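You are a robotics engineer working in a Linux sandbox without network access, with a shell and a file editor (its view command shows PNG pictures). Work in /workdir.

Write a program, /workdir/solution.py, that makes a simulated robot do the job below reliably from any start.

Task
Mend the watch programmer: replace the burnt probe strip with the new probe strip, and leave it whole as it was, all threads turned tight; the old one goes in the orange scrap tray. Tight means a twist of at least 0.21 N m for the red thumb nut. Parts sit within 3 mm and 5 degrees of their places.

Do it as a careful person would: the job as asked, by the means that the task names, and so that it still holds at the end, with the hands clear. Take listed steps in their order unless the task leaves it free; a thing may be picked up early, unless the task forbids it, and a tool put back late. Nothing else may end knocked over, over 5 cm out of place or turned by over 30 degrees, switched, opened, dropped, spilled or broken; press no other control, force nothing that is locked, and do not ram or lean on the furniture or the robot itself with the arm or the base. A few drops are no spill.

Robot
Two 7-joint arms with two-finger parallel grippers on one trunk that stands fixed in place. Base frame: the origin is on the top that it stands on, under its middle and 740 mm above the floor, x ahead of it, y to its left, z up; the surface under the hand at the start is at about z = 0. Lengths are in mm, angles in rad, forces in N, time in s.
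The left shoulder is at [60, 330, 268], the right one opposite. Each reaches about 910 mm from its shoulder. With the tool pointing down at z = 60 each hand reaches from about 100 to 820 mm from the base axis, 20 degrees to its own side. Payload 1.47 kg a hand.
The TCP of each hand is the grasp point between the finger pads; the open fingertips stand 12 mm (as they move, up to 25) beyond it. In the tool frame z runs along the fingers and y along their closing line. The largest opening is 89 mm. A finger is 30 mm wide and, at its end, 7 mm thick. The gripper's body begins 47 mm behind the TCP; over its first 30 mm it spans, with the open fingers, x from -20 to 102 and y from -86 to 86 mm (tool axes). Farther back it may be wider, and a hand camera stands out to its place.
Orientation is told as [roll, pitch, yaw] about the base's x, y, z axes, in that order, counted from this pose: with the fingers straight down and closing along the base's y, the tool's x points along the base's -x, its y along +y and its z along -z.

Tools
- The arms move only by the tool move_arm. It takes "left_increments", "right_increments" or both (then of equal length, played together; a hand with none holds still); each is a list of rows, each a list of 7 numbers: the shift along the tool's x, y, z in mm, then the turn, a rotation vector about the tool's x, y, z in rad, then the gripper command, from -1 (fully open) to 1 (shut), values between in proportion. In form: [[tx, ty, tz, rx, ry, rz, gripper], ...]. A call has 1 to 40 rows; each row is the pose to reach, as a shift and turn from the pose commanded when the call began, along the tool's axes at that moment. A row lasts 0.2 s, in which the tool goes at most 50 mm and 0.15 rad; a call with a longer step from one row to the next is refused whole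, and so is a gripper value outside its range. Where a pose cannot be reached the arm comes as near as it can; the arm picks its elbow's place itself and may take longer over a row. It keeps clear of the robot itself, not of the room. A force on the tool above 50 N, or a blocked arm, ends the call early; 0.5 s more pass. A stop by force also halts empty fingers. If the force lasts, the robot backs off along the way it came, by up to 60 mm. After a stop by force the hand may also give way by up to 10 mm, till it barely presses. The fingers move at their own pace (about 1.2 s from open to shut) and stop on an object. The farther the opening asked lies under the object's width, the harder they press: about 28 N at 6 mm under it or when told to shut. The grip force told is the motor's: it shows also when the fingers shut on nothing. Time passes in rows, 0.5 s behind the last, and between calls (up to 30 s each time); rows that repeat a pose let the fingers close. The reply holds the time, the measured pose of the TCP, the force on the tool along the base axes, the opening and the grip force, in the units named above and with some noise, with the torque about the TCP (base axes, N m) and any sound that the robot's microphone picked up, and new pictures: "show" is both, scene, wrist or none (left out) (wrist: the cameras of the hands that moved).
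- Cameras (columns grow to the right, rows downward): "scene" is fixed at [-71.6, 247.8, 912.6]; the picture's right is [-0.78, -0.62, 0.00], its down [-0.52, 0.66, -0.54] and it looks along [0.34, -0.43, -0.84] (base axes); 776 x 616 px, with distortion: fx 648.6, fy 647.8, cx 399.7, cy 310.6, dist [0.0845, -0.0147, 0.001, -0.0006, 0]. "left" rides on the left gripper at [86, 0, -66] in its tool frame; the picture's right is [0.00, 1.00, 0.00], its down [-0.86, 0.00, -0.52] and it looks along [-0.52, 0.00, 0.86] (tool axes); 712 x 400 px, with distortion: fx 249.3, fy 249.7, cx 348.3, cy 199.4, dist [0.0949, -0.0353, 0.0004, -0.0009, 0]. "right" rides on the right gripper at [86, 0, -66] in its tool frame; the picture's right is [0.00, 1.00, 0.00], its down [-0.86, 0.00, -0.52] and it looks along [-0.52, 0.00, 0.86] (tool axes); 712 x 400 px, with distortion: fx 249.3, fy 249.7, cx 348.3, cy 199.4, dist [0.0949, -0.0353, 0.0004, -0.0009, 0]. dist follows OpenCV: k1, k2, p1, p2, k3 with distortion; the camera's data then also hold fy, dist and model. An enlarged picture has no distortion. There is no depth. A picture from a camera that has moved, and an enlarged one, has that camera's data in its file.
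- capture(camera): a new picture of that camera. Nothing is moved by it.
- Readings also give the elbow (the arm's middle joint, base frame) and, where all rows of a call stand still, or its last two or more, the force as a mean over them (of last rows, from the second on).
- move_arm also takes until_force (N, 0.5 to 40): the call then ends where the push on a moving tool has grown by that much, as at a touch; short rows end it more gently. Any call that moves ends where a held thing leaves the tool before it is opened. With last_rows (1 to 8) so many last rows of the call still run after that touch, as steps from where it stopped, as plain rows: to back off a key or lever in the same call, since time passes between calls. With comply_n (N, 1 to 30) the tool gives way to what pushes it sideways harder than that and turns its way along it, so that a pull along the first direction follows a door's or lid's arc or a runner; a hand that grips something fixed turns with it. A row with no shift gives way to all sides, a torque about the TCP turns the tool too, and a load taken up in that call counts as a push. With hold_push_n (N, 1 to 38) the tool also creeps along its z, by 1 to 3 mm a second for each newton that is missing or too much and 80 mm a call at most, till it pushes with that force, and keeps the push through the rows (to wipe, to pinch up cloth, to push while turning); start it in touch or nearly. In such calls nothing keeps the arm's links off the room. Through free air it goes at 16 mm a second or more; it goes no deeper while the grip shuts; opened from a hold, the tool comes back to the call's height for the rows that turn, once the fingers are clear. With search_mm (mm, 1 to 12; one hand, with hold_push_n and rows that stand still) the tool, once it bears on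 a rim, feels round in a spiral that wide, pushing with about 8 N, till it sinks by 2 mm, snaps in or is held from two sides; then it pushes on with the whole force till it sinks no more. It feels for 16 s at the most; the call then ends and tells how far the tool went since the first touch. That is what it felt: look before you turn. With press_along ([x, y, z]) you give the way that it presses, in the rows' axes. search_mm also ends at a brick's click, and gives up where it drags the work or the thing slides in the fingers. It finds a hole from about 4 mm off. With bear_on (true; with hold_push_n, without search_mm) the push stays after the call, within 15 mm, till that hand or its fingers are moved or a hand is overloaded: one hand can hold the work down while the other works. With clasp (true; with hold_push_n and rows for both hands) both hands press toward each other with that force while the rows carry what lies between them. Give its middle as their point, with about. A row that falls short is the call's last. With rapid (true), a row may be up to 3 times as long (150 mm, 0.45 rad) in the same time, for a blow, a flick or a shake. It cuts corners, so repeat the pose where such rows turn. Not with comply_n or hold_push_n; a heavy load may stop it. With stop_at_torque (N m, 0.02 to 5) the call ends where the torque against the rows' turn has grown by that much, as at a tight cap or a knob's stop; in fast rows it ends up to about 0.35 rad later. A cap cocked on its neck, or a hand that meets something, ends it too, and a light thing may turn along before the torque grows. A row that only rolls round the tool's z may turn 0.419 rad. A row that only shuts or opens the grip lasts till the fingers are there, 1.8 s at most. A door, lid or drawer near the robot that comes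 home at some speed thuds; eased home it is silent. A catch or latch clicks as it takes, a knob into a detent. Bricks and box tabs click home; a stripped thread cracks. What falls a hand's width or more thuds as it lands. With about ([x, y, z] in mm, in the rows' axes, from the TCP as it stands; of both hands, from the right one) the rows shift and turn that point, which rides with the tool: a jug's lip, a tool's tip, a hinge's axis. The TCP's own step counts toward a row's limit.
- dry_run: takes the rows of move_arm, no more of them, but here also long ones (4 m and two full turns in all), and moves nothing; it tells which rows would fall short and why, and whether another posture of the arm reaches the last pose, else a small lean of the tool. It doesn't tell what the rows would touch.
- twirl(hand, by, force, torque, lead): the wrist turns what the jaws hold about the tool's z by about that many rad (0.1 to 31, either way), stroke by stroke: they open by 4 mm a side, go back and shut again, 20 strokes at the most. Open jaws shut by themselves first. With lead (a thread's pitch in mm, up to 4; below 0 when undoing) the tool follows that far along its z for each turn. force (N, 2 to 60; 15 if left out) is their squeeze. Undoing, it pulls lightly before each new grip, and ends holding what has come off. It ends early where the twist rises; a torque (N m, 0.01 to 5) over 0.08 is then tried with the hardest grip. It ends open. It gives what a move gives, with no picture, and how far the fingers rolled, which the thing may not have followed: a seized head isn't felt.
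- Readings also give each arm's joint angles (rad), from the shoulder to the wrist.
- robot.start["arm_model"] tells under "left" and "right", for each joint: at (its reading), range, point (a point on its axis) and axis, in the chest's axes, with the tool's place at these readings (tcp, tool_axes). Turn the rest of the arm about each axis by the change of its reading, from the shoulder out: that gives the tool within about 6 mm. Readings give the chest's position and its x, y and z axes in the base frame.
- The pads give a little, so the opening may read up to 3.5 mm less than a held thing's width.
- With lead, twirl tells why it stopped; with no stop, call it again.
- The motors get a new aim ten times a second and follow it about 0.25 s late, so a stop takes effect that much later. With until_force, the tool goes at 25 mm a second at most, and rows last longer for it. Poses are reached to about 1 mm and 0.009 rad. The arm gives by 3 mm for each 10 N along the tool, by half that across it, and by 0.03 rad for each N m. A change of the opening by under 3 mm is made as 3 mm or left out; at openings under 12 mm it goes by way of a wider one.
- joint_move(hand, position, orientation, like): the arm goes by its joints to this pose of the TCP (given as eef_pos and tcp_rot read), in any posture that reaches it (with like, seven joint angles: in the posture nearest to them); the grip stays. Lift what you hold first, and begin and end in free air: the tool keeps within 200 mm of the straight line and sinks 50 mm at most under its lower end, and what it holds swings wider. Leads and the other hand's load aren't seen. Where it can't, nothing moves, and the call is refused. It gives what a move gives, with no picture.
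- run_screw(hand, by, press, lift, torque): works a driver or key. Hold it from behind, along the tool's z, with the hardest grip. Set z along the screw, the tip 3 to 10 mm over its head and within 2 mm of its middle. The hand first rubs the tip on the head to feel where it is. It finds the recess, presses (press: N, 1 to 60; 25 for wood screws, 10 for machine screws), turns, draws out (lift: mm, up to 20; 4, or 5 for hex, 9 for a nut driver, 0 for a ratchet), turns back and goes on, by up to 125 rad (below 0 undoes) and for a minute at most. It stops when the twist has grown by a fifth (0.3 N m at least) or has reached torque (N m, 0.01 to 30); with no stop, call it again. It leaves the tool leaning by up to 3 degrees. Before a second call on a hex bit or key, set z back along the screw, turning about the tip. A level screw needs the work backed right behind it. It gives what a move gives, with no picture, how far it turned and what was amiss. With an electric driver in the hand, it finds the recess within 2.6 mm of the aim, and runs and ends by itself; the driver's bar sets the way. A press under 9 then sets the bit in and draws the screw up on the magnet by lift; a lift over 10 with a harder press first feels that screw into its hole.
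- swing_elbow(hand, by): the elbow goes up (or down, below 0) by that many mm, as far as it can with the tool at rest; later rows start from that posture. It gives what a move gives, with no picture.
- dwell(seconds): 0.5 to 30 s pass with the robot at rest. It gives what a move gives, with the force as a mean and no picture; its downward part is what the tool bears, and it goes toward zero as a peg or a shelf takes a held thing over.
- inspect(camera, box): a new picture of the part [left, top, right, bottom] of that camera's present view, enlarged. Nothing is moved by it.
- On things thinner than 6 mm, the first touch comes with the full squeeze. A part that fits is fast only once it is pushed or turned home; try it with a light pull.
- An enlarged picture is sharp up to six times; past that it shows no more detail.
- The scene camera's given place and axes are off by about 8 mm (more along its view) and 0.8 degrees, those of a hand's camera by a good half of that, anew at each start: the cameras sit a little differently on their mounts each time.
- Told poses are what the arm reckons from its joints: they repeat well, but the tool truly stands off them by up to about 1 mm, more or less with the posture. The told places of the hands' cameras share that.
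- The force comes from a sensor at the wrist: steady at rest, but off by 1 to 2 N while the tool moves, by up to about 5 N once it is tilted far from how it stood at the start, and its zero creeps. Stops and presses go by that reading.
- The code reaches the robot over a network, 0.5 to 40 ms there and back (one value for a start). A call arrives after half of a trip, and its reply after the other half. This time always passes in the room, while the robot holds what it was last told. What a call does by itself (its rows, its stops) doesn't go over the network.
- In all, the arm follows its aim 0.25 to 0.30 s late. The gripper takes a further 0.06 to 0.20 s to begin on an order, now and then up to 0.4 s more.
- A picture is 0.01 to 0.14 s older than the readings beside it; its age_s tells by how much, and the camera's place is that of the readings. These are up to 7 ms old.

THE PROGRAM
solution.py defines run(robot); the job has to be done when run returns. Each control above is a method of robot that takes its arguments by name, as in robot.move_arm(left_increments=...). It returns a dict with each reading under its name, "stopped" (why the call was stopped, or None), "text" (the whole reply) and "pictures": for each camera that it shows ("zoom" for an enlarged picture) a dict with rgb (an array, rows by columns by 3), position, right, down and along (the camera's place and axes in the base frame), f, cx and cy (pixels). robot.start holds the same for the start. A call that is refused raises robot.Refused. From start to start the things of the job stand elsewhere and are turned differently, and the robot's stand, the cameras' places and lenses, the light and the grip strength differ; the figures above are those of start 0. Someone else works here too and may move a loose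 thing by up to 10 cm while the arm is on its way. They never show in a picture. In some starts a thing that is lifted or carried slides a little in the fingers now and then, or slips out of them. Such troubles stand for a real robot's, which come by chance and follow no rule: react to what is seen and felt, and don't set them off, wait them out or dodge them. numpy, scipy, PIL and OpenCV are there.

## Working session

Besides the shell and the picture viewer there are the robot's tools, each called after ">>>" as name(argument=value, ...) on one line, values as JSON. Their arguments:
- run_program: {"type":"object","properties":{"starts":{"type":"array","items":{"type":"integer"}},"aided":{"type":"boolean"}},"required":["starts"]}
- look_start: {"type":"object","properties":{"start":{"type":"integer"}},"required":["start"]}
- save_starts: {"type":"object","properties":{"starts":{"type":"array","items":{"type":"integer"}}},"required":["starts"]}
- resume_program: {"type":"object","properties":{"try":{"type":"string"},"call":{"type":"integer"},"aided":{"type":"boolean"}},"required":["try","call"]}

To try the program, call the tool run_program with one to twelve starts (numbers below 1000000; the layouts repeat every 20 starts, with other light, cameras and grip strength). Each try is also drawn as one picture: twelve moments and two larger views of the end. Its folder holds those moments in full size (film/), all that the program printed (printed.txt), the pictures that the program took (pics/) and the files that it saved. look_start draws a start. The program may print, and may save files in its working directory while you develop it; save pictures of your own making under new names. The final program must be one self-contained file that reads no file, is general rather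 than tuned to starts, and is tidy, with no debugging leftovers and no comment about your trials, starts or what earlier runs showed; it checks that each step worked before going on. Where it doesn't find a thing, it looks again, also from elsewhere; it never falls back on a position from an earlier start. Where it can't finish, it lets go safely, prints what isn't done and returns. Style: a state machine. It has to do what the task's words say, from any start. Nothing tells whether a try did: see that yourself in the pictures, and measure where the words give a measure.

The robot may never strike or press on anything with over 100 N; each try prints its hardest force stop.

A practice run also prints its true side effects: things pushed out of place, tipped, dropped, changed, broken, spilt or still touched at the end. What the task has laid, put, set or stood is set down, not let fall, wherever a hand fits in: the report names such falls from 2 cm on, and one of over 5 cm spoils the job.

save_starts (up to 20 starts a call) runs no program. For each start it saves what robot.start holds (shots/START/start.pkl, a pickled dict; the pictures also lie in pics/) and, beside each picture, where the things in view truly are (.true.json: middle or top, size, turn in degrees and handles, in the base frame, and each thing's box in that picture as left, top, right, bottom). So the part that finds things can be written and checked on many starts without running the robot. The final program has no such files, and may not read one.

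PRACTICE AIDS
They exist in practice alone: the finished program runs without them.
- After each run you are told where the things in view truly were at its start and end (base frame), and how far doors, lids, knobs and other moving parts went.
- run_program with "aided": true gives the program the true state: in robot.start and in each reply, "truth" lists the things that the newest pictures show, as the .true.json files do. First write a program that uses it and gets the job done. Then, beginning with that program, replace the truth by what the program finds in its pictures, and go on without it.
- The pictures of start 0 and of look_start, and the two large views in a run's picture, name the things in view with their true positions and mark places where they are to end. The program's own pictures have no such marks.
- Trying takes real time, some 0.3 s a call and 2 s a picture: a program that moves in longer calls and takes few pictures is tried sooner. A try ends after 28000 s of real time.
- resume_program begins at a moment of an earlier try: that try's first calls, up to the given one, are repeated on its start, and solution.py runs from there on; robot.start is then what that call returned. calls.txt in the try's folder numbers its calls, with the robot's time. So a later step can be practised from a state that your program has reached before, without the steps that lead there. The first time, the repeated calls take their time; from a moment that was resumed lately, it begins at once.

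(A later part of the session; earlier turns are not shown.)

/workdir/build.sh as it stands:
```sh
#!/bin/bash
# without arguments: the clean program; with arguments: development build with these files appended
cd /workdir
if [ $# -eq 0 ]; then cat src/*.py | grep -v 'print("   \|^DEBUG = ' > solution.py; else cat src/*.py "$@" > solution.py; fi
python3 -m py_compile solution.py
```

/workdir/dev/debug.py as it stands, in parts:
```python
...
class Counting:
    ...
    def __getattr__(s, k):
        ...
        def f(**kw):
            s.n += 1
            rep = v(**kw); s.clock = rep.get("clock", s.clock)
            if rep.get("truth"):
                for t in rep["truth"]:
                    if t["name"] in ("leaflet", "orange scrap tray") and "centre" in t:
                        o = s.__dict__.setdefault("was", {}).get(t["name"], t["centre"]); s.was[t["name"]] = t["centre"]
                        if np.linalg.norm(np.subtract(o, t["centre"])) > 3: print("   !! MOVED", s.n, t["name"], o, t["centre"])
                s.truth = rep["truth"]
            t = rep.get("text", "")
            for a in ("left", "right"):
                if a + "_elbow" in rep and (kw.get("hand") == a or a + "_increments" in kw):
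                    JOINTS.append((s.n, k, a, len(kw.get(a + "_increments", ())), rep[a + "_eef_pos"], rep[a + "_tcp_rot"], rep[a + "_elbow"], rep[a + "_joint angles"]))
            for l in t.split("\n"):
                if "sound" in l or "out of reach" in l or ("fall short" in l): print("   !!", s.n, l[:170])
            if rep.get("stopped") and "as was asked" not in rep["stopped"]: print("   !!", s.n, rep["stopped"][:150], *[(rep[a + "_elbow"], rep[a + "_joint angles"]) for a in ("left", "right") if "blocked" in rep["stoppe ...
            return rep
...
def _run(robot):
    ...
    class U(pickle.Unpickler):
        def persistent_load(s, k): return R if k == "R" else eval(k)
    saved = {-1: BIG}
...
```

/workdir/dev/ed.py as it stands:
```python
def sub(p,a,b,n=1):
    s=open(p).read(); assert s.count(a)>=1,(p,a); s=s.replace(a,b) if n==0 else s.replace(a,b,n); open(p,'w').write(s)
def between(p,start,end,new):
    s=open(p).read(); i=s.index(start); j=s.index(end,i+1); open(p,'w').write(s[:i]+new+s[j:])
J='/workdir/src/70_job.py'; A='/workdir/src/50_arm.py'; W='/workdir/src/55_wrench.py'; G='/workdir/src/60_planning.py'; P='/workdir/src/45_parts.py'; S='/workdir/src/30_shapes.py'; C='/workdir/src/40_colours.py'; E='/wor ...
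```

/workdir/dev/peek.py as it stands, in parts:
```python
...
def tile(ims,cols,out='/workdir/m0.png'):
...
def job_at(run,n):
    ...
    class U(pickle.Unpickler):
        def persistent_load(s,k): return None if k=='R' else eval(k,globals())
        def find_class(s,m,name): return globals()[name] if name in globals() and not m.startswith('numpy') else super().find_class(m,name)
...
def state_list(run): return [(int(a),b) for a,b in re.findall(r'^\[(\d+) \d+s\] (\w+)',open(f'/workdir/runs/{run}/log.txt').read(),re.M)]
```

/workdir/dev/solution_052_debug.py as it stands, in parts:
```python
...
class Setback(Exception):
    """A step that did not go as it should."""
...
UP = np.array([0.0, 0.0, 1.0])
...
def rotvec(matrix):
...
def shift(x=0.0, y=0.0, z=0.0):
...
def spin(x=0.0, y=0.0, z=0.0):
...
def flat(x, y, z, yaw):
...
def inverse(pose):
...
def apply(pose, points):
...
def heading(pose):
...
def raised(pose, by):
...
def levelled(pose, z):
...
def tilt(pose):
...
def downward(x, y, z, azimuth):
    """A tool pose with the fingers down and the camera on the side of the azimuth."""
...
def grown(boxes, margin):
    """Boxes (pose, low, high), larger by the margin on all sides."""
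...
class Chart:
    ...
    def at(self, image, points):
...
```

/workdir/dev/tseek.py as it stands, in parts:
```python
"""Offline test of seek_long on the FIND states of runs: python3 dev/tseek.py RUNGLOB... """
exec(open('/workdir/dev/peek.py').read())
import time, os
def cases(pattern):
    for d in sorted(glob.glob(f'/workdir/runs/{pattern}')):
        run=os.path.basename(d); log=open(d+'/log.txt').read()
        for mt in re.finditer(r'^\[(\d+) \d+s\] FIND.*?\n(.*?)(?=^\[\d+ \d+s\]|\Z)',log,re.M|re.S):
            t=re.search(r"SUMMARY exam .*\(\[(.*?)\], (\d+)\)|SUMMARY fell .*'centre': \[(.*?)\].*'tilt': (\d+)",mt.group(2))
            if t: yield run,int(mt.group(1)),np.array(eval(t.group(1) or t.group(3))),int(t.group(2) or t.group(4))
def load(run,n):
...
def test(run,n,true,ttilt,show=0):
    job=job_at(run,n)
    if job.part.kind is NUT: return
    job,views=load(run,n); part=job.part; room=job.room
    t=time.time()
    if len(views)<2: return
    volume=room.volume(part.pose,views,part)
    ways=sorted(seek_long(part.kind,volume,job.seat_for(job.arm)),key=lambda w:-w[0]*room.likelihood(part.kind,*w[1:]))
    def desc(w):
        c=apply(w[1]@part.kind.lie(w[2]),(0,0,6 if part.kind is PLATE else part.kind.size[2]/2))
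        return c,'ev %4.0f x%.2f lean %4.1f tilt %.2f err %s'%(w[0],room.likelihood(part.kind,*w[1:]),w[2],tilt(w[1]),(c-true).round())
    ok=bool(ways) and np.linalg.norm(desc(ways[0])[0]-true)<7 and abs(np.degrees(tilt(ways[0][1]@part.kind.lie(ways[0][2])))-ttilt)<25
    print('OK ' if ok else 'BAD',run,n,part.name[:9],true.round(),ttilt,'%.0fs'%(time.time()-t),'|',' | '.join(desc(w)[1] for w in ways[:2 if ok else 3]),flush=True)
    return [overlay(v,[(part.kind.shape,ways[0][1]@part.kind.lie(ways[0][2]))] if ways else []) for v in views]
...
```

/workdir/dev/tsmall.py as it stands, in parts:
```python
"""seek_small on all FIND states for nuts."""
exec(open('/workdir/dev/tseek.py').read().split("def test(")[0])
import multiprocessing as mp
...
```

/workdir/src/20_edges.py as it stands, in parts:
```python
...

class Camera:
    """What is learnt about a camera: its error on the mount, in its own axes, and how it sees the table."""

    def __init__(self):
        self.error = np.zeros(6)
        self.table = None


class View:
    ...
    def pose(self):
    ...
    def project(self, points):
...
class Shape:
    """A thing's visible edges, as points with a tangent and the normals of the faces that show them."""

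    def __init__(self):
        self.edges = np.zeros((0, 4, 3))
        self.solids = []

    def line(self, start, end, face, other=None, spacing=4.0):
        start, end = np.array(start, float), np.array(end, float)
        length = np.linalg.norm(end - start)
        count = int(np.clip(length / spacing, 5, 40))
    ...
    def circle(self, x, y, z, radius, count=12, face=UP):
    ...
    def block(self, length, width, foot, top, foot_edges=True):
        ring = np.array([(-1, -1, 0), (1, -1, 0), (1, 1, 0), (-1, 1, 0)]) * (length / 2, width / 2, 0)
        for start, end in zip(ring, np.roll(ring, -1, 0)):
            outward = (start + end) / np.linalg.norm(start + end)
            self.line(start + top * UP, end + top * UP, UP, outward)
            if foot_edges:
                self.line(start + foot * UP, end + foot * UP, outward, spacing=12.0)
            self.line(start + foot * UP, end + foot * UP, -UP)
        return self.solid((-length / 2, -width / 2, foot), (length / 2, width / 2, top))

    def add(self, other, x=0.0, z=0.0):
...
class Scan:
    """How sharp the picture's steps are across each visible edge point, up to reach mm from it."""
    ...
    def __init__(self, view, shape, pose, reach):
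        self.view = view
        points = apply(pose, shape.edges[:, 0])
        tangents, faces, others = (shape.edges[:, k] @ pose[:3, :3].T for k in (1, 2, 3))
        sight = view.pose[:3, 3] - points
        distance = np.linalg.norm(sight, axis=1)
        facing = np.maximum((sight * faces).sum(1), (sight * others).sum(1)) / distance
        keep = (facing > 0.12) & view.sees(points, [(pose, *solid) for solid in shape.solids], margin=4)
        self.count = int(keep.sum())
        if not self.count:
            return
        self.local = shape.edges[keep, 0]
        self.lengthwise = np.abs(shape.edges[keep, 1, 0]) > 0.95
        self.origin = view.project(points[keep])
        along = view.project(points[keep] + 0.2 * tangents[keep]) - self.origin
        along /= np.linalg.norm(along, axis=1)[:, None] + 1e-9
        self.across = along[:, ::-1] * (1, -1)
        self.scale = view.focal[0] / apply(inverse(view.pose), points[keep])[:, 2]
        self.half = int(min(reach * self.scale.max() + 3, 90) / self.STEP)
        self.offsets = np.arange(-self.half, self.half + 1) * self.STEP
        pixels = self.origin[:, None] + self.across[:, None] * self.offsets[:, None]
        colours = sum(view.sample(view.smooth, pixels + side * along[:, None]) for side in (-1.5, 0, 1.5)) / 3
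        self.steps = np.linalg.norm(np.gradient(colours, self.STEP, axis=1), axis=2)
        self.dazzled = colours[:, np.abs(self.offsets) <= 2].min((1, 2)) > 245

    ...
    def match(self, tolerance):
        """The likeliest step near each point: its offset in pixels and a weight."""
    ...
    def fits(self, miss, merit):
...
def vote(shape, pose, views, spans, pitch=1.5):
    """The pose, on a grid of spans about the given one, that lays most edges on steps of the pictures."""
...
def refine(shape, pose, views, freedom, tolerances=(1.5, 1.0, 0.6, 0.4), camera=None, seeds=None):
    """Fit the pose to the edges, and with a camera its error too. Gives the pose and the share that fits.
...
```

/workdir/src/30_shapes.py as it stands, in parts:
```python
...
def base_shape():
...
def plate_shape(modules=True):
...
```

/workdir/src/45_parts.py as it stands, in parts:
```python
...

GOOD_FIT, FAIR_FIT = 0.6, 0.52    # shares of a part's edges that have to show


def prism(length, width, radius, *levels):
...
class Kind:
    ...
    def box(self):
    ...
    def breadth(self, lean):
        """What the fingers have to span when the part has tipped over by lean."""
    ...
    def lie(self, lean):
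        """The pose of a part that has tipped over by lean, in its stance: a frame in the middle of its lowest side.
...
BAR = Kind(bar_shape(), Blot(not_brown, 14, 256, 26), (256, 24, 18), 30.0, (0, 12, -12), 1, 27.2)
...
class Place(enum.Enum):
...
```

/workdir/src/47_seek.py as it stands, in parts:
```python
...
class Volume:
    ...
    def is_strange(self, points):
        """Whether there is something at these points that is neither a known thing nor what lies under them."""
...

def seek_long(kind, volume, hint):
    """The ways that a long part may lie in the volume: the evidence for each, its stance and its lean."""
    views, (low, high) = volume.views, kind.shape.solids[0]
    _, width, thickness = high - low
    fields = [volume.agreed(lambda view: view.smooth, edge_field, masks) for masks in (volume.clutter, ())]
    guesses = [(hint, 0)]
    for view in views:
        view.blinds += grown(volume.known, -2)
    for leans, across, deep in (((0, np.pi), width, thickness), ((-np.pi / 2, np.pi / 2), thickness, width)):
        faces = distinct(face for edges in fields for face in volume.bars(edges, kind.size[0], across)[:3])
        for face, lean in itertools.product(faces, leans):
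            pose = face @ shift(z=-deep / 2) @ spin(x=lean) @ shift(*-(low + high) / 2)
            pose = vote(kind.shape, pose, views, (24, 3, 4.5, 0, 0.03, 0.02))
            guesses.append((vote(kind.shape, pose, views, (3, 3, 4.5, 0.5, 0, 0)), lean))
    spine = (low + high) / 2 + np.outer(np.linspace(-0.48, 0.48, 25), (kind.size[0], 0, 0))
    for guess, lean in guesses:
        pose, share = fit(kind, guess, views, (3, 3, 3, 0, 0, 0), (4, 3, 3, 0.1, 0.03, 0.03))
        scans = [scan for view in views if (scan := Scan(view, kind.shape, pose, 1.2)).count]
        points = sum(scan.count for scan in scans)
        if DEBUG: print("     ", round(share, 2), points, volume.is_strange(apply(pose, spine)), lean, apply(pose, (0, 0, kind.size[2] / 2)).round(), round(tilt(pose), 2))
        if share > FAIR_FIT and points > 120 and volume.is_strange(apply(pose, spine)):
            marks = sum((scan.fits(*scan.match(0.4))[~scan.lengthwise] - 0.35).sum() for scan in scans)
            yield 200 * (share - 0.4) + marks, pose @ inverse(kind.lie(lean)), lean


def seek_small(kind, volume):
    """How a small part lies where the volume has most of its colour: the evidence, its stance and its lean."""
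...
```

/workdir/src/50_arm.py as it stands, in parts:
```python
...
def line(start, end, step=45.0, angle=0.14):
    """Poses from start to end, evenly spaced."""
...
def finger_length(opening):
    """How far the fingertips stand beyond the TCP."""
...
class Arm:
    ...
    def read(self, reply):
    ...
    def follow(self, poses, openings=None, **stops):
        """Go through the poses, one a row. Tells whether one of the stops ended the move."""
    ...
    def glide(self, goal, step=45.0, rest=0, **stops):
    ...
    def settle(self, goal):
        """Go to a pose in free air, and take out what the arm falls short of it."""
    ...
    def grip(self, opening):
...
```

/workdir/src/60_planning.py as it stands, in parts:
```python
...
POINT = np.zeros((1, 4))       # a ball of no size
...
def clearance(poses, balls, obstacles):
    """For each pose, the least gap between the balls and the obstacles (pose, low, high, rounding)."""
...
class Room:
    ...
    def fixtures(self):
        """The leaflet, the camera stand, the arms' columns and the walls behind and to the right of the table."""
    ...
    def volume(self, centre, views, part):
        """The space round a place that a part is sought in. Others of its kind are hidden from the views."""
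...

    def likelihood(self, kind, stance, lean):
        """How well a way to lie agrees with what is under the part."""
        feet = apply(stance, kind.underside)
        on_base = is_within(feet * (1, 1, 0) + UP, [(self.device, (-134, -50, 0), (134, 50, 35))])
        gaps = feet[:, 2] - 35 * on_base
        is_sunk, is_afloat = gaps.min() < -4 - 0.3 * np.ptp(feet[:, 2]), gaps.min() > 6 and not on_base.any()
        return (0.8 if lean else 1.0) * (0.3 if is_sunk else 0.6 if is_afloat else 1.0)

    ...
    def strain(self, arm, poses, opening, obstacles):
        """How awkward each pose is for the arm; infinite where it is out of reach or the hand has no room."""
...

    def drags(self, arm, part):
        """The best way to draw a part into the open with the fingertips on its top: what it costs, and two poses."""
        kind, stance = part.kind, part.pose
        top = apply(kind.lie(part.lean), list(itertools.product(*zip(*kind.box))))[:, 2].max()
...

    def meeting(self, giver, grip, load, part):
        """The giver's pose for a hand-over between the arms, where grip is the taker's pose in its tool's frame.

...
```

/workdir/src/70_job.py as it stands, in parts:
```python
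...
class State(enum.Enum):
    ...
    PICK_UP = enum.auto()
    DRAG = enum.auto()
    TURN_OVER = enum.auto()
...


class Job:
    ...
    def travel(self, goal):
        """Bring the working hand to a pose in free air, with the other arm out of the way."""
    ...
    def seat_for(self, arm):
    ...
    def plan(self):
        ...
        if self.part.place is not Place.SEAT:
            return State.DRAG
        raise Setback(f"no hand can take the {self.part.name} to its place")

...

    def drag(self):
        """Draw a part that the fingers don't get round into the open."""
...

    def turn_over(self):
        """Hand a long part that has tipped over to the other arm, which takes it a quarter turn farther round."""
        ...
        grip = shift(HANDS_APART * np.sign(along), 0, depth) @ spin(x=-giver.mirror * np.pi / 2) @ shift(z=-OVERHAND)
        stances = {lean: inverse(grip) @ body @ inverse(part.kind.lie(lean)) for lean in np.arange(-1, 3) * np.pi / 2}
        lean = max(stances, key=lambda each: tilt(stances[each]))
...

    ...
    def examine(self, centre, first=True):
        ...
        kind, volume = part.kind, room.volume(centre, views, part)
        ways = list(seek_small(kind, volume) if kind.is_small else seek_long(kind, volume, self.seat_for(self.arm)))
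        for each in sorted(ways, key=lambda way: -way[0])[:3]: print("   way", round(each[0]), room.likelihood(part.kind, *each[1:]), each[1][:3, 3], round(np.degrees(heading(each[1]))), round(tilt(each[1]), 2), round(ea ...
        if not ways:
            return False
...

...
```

```bash
cd /workdir && python3 - <<'E'
exec(open('/workdir/dev/ed.py').read())
K='/workdir/src/47_seek.py'
between(G,'    def drags(','    def meeting(','''    def pushes(self, arm, part):
        """The ways to push a part into the open with the shut fingers: what each costs, and the tool's first and last
        pose. A long part is pushed lengthwise."""
        kind, stance = part.kind, part.pose
        things = self.fixtures() + self.things(part, Place.TRAY)
        beside = [box for box in things if apply(box[0], box[2])[2] > stance[2, 3] + 4 or box[1][2] < 0]
        feet = np.array([stance @ shift(x, y * kind.breadth(part.lean) / kind.size[1], 5)
                         for x, y, _ in kind.underside])
        for direction in np.linspace(0, 2 * np.pi, 12 if kind.is_small else 2, endpoint=False):
            behind, along = stance @ spin(z=direction) @ shift(-kind.size[0] / 2 - 26), heading(stance) + direction
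            shoves = np.array([shift(far * np.cos(along), far * np.sin(along)) for far in range(0, 200, 25)])
            gaps = np.array([np.minimum(clearance(shove @ feet, POINT, beside), 40) for shove in shoves])
            is_free = (gaps.min(1) > gaps[0].min() - 3) & (self.chart.at(self.inland, (shoves @ stance)[:, :3, 3]) > 40)
            for y, azimuth in itertools.product((0, 5, -5, 10, -10, 15, -15), along + np.arange(4) * np.pi / 2):
                tools = shoves @ downward(*apply(behind, (0, y, finger_length(0) + 4)), azimuth)
                strains = np.maximum.accumulate(np.where(is_free, self.strain(arm, tools, 0, things), np.inf))
                for k in range(2, len(shoves)):
                    yield strains[k] + abs(y) / 4 + k / 2 - gaps[k - 1].mean() / 2, tools[0], tools[k]

''')
sub(G,'''    def likelihood(''','''    def nooks(self, part):
        """The ways that a long part may lie tight along the programmer's base: stances and leans."""
        return [(self.device @ shift(x, side * (57 + part.kind.breadth(lean) / 2)), lean)
                for x in range(-96, 97, 48) for side in (-1, 1) for lean in QUARTER_LEANS]

    def likelihood(''')
sub(P,"GOOD_FIT, FAIR_FIT = 0.6, 0.52    # shares of a part's edges that have to show\n","GOOD_FIT, FAIR_FIT = 0.6, 0.52    # shares of a part's edges that have to show\nQUARTER_LEANS = np.arange(-1, 3) * np.pi / 2\n")
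sub(J,"for lean in np.arange(-1, 3) * np.pi / 2}","for lean in QUARTER_LEANS}")
sub(K,"def seek_long(kind, volume, hint):","def seek_long(kind, volume, seat, nooks):")
sub(K,'''    guesses = [(hint, 0)]
    for view in views:
        view.blinds += grown(volume.known, -2)
''','''    spine = (low + high) / 2 + np.outer(np.linspace(-0.48, 0.48, 25), (kind.size[0], 0, 0))
    for view in views:
        view.blinds += grown(volume.known, -2)
    guesses = [(seat, 0)] + [(vote(kind.shape, stance @ kind.lie(lean), views, (24, 4.5, 0, 0, 0, 0.025)), lean)
                             for stance, lean in nooks if volume.is_strange(apply(stance @ kind.lie(lean), spine))]
''')
sub(K,'''    spine = (low + high) / 2 + np.outer(np.linspace(-0.48, 0.48, 25), (kind.size[0], 0, 0))
    for guess, lean in guesses:''','''    for guess, lean in guesses:''')
sub(J,'''        ways = list(seek_small(kind, volume) if kind.is_small else seek_long(kind, volume, self.seat_for(self.arm)))
''','''        ways = list(seek_small(kind, volume) if kind.is_small
                    else seek_long(kind, volume, self.seat_for(self.arm), room.nooks(part)))
''')
between(J,'    def drag(self):','    def turn_over(','''    def push(self):
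        """Push a part that the fingers don't get round into the open."""
        ways = [(*way, arm) for arm in self.arms for way in self.room.pushes(arm, self.part)]
        cost, start, end, self.arm = min(ways, key=lambda way: way[0])
        if np.isinf(cost):
            raise Setback(f"no hand gets at the {self.part.name}")
        arm = self.arm
        self.travel(raised(start, 60))
        arm.grip(0)
        arm.settle(raised(start, 40))
        if arm.glide(start, step=3, until_force=4):
            raise Setback(f"the fingers meet something beside the {self.part.name}")
        arm.glide(end, step=5, until_force=8)
        self.part.pose = shift(*(arm.pose - start)[:2, 3]) @ self.part.pose
        back = line(arm.aim, start, step=8)[0]
        arm.follow([back] + line(back, raised(back, 60)))
        arm.grip(self.part.opening)
        return State.FIND

''')
sub(J,"State.DRAG","State.PUSH"); sub(J,"    DRAG = enum","    PUSH = enum")
sub('/workdir/dev/tseek.py',"job.seat_for(job.arm))","job.seat_for(job.arm),room.nooks(part))")
sub(D,'''return R if k == "R" else eval(k)''','''return R if k == "R" else eval(k.replace("DRAG", "PUSH"))''')
sub('/workdir/dev/peek.py',"eval(k,globals())","eval(k.replace('DRAG','PUSH'),globals())")
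E
python3 dev/lint.py; cat > /tmp/p2.py <<'E'
exec(open('/workdir/dev/tseek.py').read().split("def test(")[0])
run='053_start129'
for n in [c for c,s in state_list(run) if s=='FIND'][:6]:
    job,views=load(run,n); part=job.part; room=job.room
    if len(views)<2: continue
    t=time.time(); volume=room.volume(part.pose,views,part)
    ways=sorted(seek_long(part.kind,volume,job.seat_for(job.arm),room.nooks(part)),key=lambda w:-w[0])
    print(n,round(time.time()-t),[(round(w[0]),w[1][:3,3].round(),round(w[2],1),round(tilt(w[1]),2)) for w in ways[:3]])
    if ways:
        _,part.pose,part.lean=ways[0]; part.pose=levelled(part.pose,0)
        t=time.time()
        for arm in job.arms:
            c,a,b=min(room.pushes(arm,part),key=lambda w:w[0]); print('   ',arm.side,round(c,1),a[:3,3],b[:3,3],round(heading(a),2),round(time.time()-t,1))
E
python3 /tmp/p2.py
```

```text
289 31 [(49, array([ 345., -117.,   -3.]), np.float64(-1.6), 0.02)]
    left -0.6 [354.7   36.56  29.  ] [ 354.7  -138.44   29.  ] -0.0 0.1
    right -1.0 [354.7   36.56  29.  ] [ 354.7  -138.44   29.  ] -0.0 0.1
331 30 [(89, array([ 344., -117.,   -2.]), np.float64(1.6), 0.02)]
    left -0.5 [354.39  36.55  29.  ] [ 354.28 -138.45   29.  ] -0.0 0.1
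    right -0.8 [354.39  36.55  29.  ] [ 354.28 -138.45   29.  ] -0.0 0.1
339 31 [(94, array([ 346., -117.,    1.]), np.float64(1.6), 0.05)]
    left -0.9 [356.19  36.95  29.  ] [ 355.49 -138.05   29.  ] -0.0 0.1
    right -1.2 [356.19  36.95  29.  ] [ 355.49 -138.05   29.  ] -0.0 0.1
348 31 [(96, array([ 345., -117.,   -3.]), np.float64(1.6), 0.01), (49, array([345., -68.,  -3.]), np.float64(1.6), 0.01), (40, array([ 340., -138.,   -6.]), 1.6, 0.31)]
    left -0.5 [355.58  36.96  29.  ] [ 354.48 -138.04   29.  ] -0.01 0.1
    right -0.9 [355.58  36.96  29.  ] [ 354.48 -138.04   29.  ] -0.01 0.1
364 31 [(70, array([ 346., -117.,    1.]), np.float64(1.6), 0.05), (32, array([ 349., -128.,   -1.]), -1.6, 0.38)]
    left -1.0 [356.66  36.7   29.  ] [ 355.81 -138.3    29.  ] -0.0 0.1
    right -1.4 [356.66  36.7   29.  ] [ 355.81 -138.3    29.  ] -0.0 0.1
382 31 [(81, array([ 346., -118.,    1.]), np.float64(1.6), 0.05), (42, array([345., -67.,  -3.]), np.float64(1.6), 0.01)]
    left -1.0 [356.69  36.4   29.  ] [ 355.61 -138.59   29.  ] -0.01 0.1
    right -1.3 [356.69  36.4   29.  ] [ 355.61 -138.59   29.  ] -0.01 0.1
```

```bash
cd /workdir && python3 - <<'E'
exec(open('/workdir/dev/ed.py').read())
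K='/workdir/src/47_seek.py'
sub(K,"views, (24, 4.5, 0, 0, 0, 0.025)), lean)","views, (24, 3, 3, 0, 0.012, 0.012)), lean)")
E
python3 /tmp/p2.py | grep -v '^  '; dev/res.sh "053_start129:289" 'STOP = lambda job, state: job.bar.place is Place.SEAT and state is State.NEXT or job.setbacks > 4'; python3 dev/lint.py
```

```text
289 32 []
331 31 [(111, array([ 346., -117.,    1.]), np.float64(1.6), 0.05)]
339 30 [(87, array([ 346., -118.,    1.]), np.float64(1.6), 0.05)]
348 30 [(96, array([ 345., -117.,   -3.]), np.float64(1.6), 0.01), (45, array([345., -67.,  -3.]), np.float64(1.6), 0.0), (40, array([ 340., -138.,   -6.]), 1.6, 0.31)]
364 30 [(75, array([ 346., -117.,    1.]), np.float64(1.6), 0.05), (32, array([ 349., -128.,   -1.]), -1.6, 0.38)]
382 30 [(81, array([ 346., -118.,    1.]), np.float64(1.6), 0.05)]
```

>>> resume_program(try="053_start129", call=289)

```text
start 129: the program ran to its end; ended at 883 s after 175 calls; force stops 0; side effects: none; picture: runs/058_start129/film.png
truly, at the start (base frame, mm): new probe strip middle [321.0, 225.0, 10.0], turned 55.0 degrees; nest plate middle [280.0, -105.0, 53.0], turned -90.0 degrees; clamp bar middle [280.0, -105.0, 75.0], turned -90.0 degrees; blue watch module middle [280.0, -30.0, 60.0], turned -90.0 degrees; blue watch module middle [280.0, -80.0, 60.0], turned -90.0 degrees; blue watch module middle [280.0, -130.0, 60.0], turned -90.0 degrees; blue watch module middle [280.0, -180.0, 60.0], turned -90.0 degrees; red thumb nut middle [280.0, 10.0, 93.0], turned -90.0 degrees; red thumb nut middle [280.0, -220.0, 93.0], turned -90.0 degrees; orange scrap tray top [330.0, -425.0, 4.0], turned -90.0 degrees; leaflet middle [560.0, -92.0, 133.0], turned -89.0 degrees; orange scrap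 tray middle [330.0, -425.0, 17.0], turned -90.0 degrees
truly, at the end (base frame, mm): nest plate middle [279.0, -105.0, 53.0], turned -90.0 degrees; clamp bar middle [280.0, -105.0, 75.0], turned -90.0 degrees; blue watch module middle [279.0, -30.0, 61.0], turned -90.0 degrees; blue watch module middle [279.0, -80.0, 61.0], turned -90.0 degrees; blue watch module middle [279.0, -130.0, 61.0], turned -90.0 degrees; blue watch module middle [279.0, -180.0, 61.0], turned -90.0 degrees; red thumb nut middle [352.0, 121.0, 10.0], turned -175.0 degrees; red thumb nut middle [192.0, -552.0, 10.0], turned 101.0 degrees; burnt probe strip middle [326.0, -465.0, 14.0], turned -91.0 degrees; orange scrap tray top [328.0, -475.0, 4.0], turned -91.0 degrees; leaflet middle [560.0, -92.0, 133.0], turned -89.0 degrees; orange scrap tray middle [328.0, -475.0, 17.0], turned -91.0 degrees
SUMMARY exam True TABLE lean 0.0 tilt 0.00 [319. 327.   9.] None
SUMMARY calls 464 clock 883 MB 226 left ['clamp bar in its seat']
```

```bash
cd /workdir && grep -E "^\[|!!|way|Setback|ELBOW|Error" runs/058_start129/log.txt | cut -c1-150
```

```text
[289 0s] FIND  
   !! 294 right hand out of reach, approached as far as the arm can: row 1
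   !! 297 right hand out of reach, approached as far as the arm can: row 1
   way 58 0.8 [ 345.24 -165.3     0.23] -90 0.05 1.6
   way 52 0.24 [ 340.29 -114.67    8.83] 89 0.09 1.6
   way 40 0.8 [345.93 -65.57   0.75] -90 0.04 1.6
[309 534s] SIGHT clamp bar right tool [100.  -0.] roll 1.3 -> TABLE [ 400. -120.] -90 roll 1.3
[311 569s] PICK_UP  
Setback in PICK_UP: the fingers don't have the clamp bar
[317 575s] RECOVER  
[319 578s] FIND  
   !! 320 right hand out of reach, approached as far as the arm can: row 1
   !! 326 right hand out of reach, approached as far as the arm can: row 1
   !! 338 right hand out of reach, approached as far as the arm can: row 1
   way 128 0.8 [ 345.61 -115.87    0.71] -90 0.05 1.6
   way 49 0.8 [ 345.21 -112.     16.24] 91 0.19 -1.6
   way 48 0.24 [ 339.85 -113.53   14.41] 90 0.13 1.6
[340 606s] PUSH  
   !! 341 right hand out of reach, approached as far as the arm can: row 1
[354 662s] FIND  
   !! 363 right hand out of reach, approached as far as the arm can: row 1
   !! 366 right hand out of reach, approached as far as the arm can: row 1
   !! 369 right hand out of reach, approached as far as the arm can: row 1
   way 98 0.8 [ 344.84 -216.06    0.46] -92 0.03 1.6
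   way 36 0.8 [ 346.05 -128.3     0.2 ] -91 0.07 1.6
[371 685s] SIGHT clamp bar right tool [60. -0.] roll 1.4 -> TABLE [ 400. -120.] -90 roll 1.2
   !! 372 right hand out of reach, approached as far as the arm can: row 1
[374 720s] PICK_UP  
[381 727s] LIFT  
[382 728s] TURN_OVER  
[393 750s] CARRY  
[396 760s] LOWER  
[400 766s] RELEASE  
[402 769s] FIND  
   way 41 1.0 [319.29 327.33   0.64] 23 0.01 0
[410 787s] COUNT  
   !! 424 right hand out of reach, approached as far as the arm can: row 1
   !! 426 right hand out of reach, approached as far as the arm can: row 1
[428 836s] SIGHT clamp bar left tool [0. 0.] roll 0.4 -> SEAT [ 280. -105.] -90 roll 2.7
[433 845s] GRASP  
[440 851s] LIFT  
[442 852s] CARRY  
[444 859s] ENTER  
[448 866s] CENTRE  
[456 876s] LOWER  
[459 879s] RELEASE  
[461 882s] VERIFY  
ELBOW [('left', 616, 516, 457), ('right', 395, 254, 425)] 12
```

```bash
cd /workdir && cat > /tmp/p3.py <<'E'
exec(open('/workdir/dev/tseek.py').read().split("def test(")[0])
job,views=load('053_start129',289); part=job.part; room=job.room
volume=room.volume(part.pose,views,part)
for v in views: v.blinds+=grown(volume.known,-2)
g=flat(345.6,-116,0.7,-np.pi/2)@BAR.lie(np.pi/2)
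pose,sh=refine(BAR.shape,g,views,(4,3,3,.1,.03,.03)); print(sh,(inverse(g)@pose)[:3,3],rotvec((inverse(g)@pose)[:3,:3]))
ims=[]
for v in views:
    s=Scan(v,BAR.shape,pose,1.2); u=v.project(apply(pose,(0,0,9)))
    sc=2.5; W,H=300,220
    im=cv2.getRectSubPix(v.rgb.astype('u1')[...,::-1].copy(),(W+1,H+1),tuple(map(float,u.round()))); im=cv2.resize(im,None,fx=sc,fy=sc,interpolation=cv2.INTER_CUBIC)
    if s.count:
        for p,o in zip(s.origin,s.fits(*s.match(.4))): cv2.circle(im,tuple(np.rint(((p-u.round()+(W/2,H/2)+.5)*sc-.5)*16).astype(int)),20,(0,255,0) if o else (0,0,255),-1,cv2.LINE_AA,4)
    ims.append(im)
tile(ims,2)
E
python3 /tmp/p3.py
```

```text
0.7033889010747971 [ 0.95 -1.46  0.64] [-0.03 -0.   -0.  ]
```

View /workdir/m0.png

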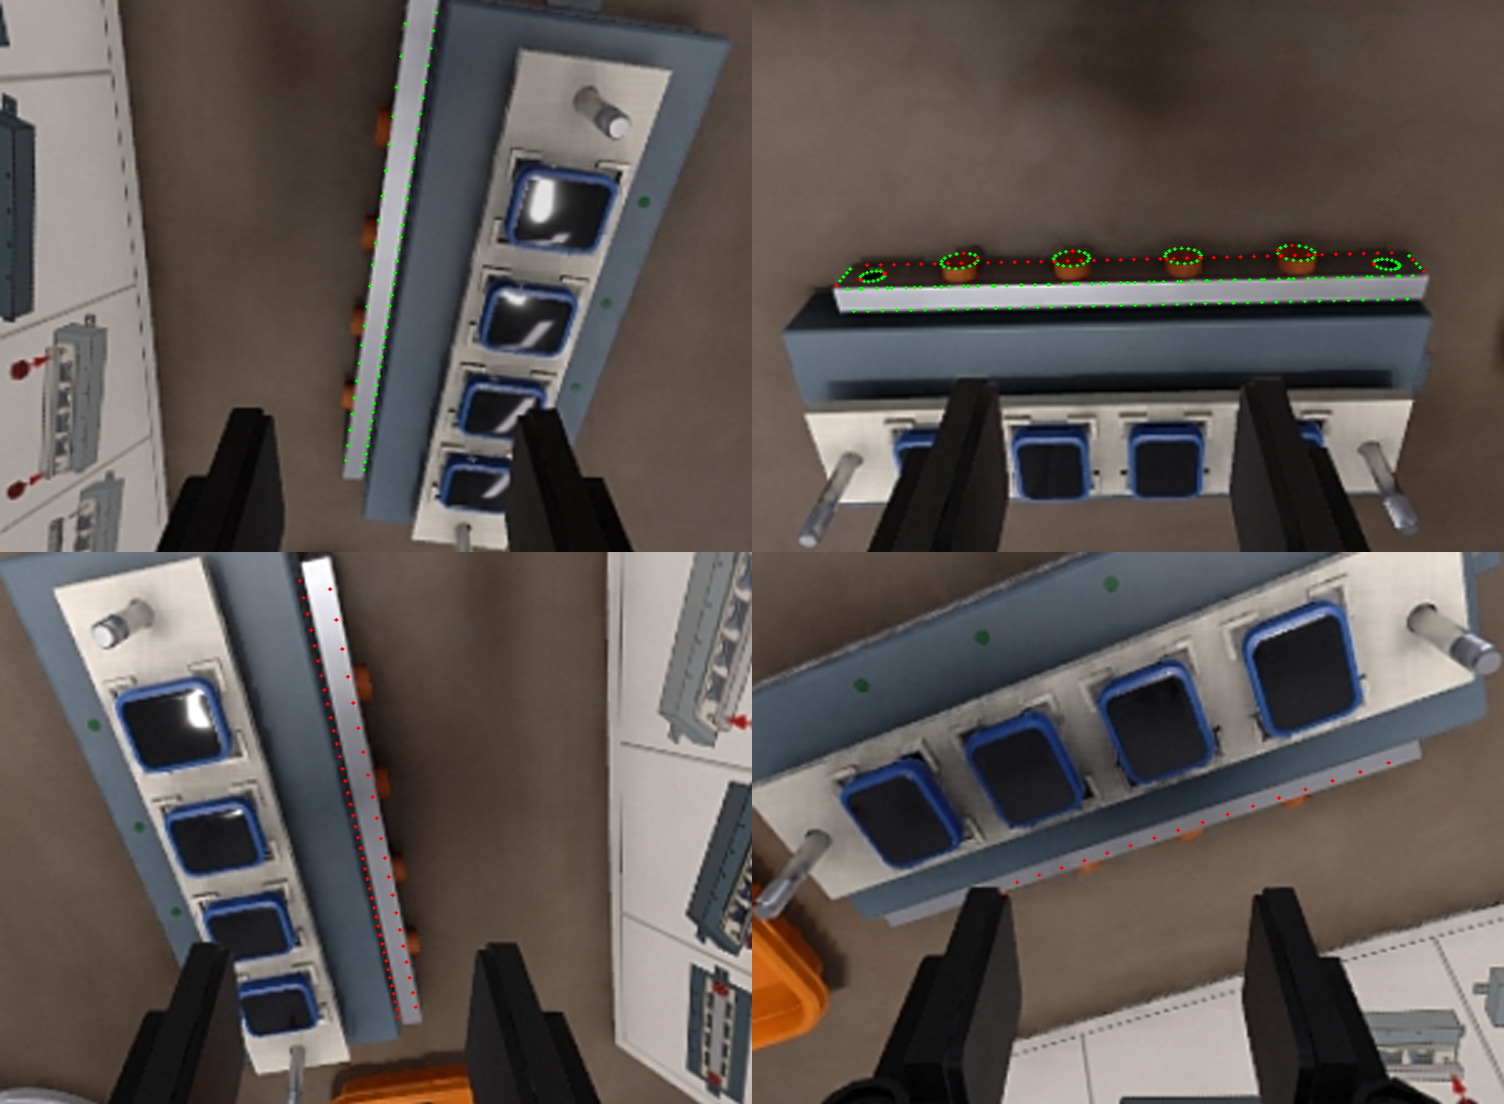

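```bash
cd /workdir && python3 - <<'E'
exec(open('/workdir/dev/ed.py').read())
sub(E,'''            self.line(start + foot * UP, end + foot * UP, -UP)
''','''            self.line(start + foot * UP, end + foot * UP, -UP)
            self.line(start + foot * UP, start + top * UP, SQUARELY * np.sign(start) * (0, 1, 0))
''')
sub(E,'''    """A thing's visible edges, as points with a tangent and the normals of the faces that show them."""
''','''    """A thing's visible edges, as points with a tangent and the normals of the faces that show them."""
''')
sub(E,'''class Camera:''','''GRAZING, SQUARELY = 0.12, 0.16    # the least cosine at which a face shows; a normal so short that it must be faced


class Camera:''')
sub(E,"(facing > 0.12)","(facing > GRAZING)")
E
cat > /tmp/p4.py <<'E'
exec(open('/workdir/dev/tseek.py').read().split("def test(")[0])
for n in (289,331,339,348):
  job,views=load('053_start129',n); part=job.part; room=job.room
  volume=room.volume(part.pose,views,part)
  for v in views: v.blinds+=grown(volume.known,-2)
  g=flat(345.6,-116,0.7,-np.pi/2)@BAR.lie(np.pi/2)
  for sp in ((3,3,3,0,0,0),(3,9,6,0,.012,.012),(3,9,6,.3,0,0)):
    pose,sh=refine(BAR.shape,vote(BAR.shape,g,views,sp),views,(4,3,3,.1,.03,.03)); print(n,round(sh,2),apply(pose,(0,0,9)),rotvec((inverse(g)@pose)[:3,:3]),[round(refine(BAR.shape,pose,[v],(0,)*6,(.4,))[1],2) for v in views])
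E
python3 /tmp/p4.py
```

```text
289 0.69 [ 345.02 -117.15   11.63] [-0.03 -0.   -0.  ] [0.5, 0.79, 0.31, 0.0]
289 0.66 [ 346.68 -116.99   15.33] [-0.08 -0.   -0.  ] [0.0, 0.72, 0.81, 0.71]
289 0.69 [ 345.02 -117.15   11.63] [-0.03 -0.   -0.  ] [0.5, 0.79, 0.31, 0.0]
331 0.68 [ 346.78 -116.5    14.72] [-0.07 -0.    0.  ] [0.25, 0.73, 0.81, 0.61]
331 0.68 [ 346.73 -116.49   14.71] [-0.08 -0.    0.  ] [0.25, 0.72, 0.81, 0.6]
331 0.68 [ 346.78 -116.5    14.72] [-0.07 -0.    0.  ] [0.25, 0.73, 0.81, 0.61]
339 0.64 [ 345.05 -116.4    11.2 ] [-0.03  0.01  0.02] [0.65, 0.76, 0.21, 0.12]
339 0.6 [ 345.63 -117.71   12.07] [-0.03 -0.01 -0.02] [0.53, 0.76, 0.19, 0.15]
339 0.56 [ 342.59 -115.97    8.71] [-0.13 -0.   -0.  ] [0.81, 0.58, 0.45, 0.0]
348 0.68 [ 345.14 -116.61   10.82] [-0.    0.    0.01] [0.72, 0.77, 0.4, 0.13]
348 0.69 [ 344.44 -116.61    8.69] [ 0.   -0.01 -0.01] [0.71, 0.75, 0.64, 0.0]
348 0.55 [ 341.92 -116.4     8.23] [-0.18 -0.01 -0.01] [0.81, 0.55, 0.66, 0.0]
```

```bash
cd /workdir && cat > /tmp/p4.py <<'E'
exec(open('/workdir/dev/tseek.py').read().split("def test(")[0])
for n in (289,331):
  job,views=load('053_start129',n); part=job.part; room=job.room
  print(job.arm.side, job.arm.camera.error, [a.camera.error for a in job.arms])
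  sh=base_shape().add(plate_shape(),z=47)
  for v in views:
    g=job.device_for[job.arm]
    p,s=refine(sh,vote(sh,g,[v],(4.5,4.5,4.5,0,0,0)),[v],(3,3,3,0,0,.01)); print(n,round(s,2),(inverse(g)@p)[:3,3],v.pose[:3,3])
E
python3 /tmp/p4.py; grep -E "cal |near" runs/053_start129/log.txt
```

```text
right [ 1.57  2.   -4.18 -0.   -0.01  0.  ] [array([-3.02, -1.96,  7.  , -0.  ,  0.01,  0.  ]), array([ 1.57,  2.  , -4.18, -0.  , -0.01,  0.  ])]
289 0.7 [-0.01 -1.56  0.68] [ 352.69 -258.28  300.8 ]
289 0.6 [ 1.33 -1.4   0.24] [ 481.02 -118.08  261.41]
289 0.7 [1.18 0.49 0.48] [364.4   31.01 301.72]
289 0.79 [0.05 0.06 0.08] [197.03 -57.39 261.22]
right [ 1.57  2.   -4.18 -0.   -0.01  0.  ] [array([-3.02, -1.96,  7.  , -0.  ,  0.01,  0.  ]), array([ 1.57,  2.  , -4.18, -0.  , -0.01,  0.  ])]
331 0.75 [-0.28 -1.43  0.63] [ 375.52 -253.38  301.21]
331 0.64 [ 1.41 -1.13  0.15] [480.45 -96.5  260.71]
331 0.7 [0.83 0.39 0.52] [343.29  34.23 301.51]
331 0.81 [-0.38  0.1  -0.19] [191.6  -78.29 261.22]
   cal 0.71 n=4 [-2.68 -1.57  6.81] [-2.  9.  7.] [ 280.32 -104.87] -1.5743
   near [-3.02 -1.96  7.  ] [-3. 10.  3.] [ 280.45 -104.8 ] -1.5710345475077856
   cal 0.80 n=4 [ 0.87  2.61 -4.43] [ 1. -3. -3.] [ 280.34 -105.1 ] -1.5691
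   near [ 1.57  2.   -4.18] [-1. -6.  0.] [ 280.17 -105.29] -1.5732964711851138
```

```bash
cd /workdir && python3 /tmp/p2.py | grep -v '^  '; (time python3 dev/tseek.py '033_*' '038_*' '058_*' > /tmp/tseek_new.txt 2>&1); cut -c1-150 /tmp/tseek_new.txt | grep -v '^OK' | tail -20; grep -c '^OK' /tmp/tseek_new.txt
```

```text
289 29 [(93, array([ 345., -117.,    2.]), np.float64(1.6), 0.07)]
331 27 [(107, array([ 346., -118.,    1.]), np.float64(1.6), 0.04)]
339 29 [(94, array([ 344., -117.,   -3.]), np.float64(1.6), 0.01), (47, array([ 338., -117.,    3.]), np.float64(-1.6), 0.1)]
348 28 [(114, array([ 345., -117.,   -3.]), np.float64(1.6), 0.01), (51, array([ 339., -117.,    2.]), np.float64(-1.6), 0.04), (43, array([345., -67.,  -3.]), np.float64(1.6), 0.0)]
364 28 [(69, array([ 346., -117.,    1.]), np.float64(1.6), 0.05), (35, array([ 344., -168.,   -3.]), np.float64(1.6), 0.01)]
382 28 [(104, array([ 345., -117.,   -3.]), np.float64(1.6), 0.01), (34, array([ 339., -117.,    2.]), np.float64(-1.6), 0.05), (8, array([ 337., -104.,   20.]), 1.6, 0.06)]
Traceback (most recent call last):
  File "/workdir/dev/tseek.py", line 38, in <module>
    if key not in seen and job_at(c[0],c[1]).part.kind is not NUT: seen.add(key); cs.append(c)
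                           ~~~~~~^^^^^^^^^^^
  File "<string>", line 24, in job_at
  File "<string>", line 22, in states
FileNotFoundError: [Errno 2] No such file or directory: '/workdir/runs/033_start13/states.pkl'
0
real	0m0.330s
user	0m0.446s
sys	0m0.072s
```

```bash
cd /workdir && sed -i "s|run=os.path.basename(d); log=open(d+'/log.txt').read()|run=os.path.basename(d); log=open(d+'/log.txt').read() if os.path.exists(d+'/states.pkl') else ''|; s|    t=time.time()\$|    t=time.time(); room.walls=getattr(room,'walls',[])|; s|if job.part.kind is NUT: return|if job.part.kind.is_small: return|" dev/tseek.py; (time timeout 570 python3 dev/tseek.py '033_*' '038_*' '058_*' > /tmp/tseek_new.txt 2>&1); cut -c1-190 /tmp/tseek_new.txt | grep -v '^OK' | tail -20; grep -c '^OK' /tmp/tseek_new.txt
```

```text
BAD 033_start1 175 nest plat [ 253. -391.   36.] 14 27s | ev  120 x0.80 lean  3.1 tilt 0.24 err [-1.  1. -1.] | ev   65 x1.00 lean  0.0 tilt 0.23 err [-2.  1.  3.]
1
real	0m27.437s
user	0m53.583s
sys	0m0.276s
```

```bash
cd /workdir && sed -i 's/if "sound" in l or "out of reach" in l or/if "sound" in l or ("out of reach" in l and k != "swing_elbow") or/' dev/debug.py && ./build.sh dev/debug.py && python3 dev/lint.py
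```

```text
(no output)
```

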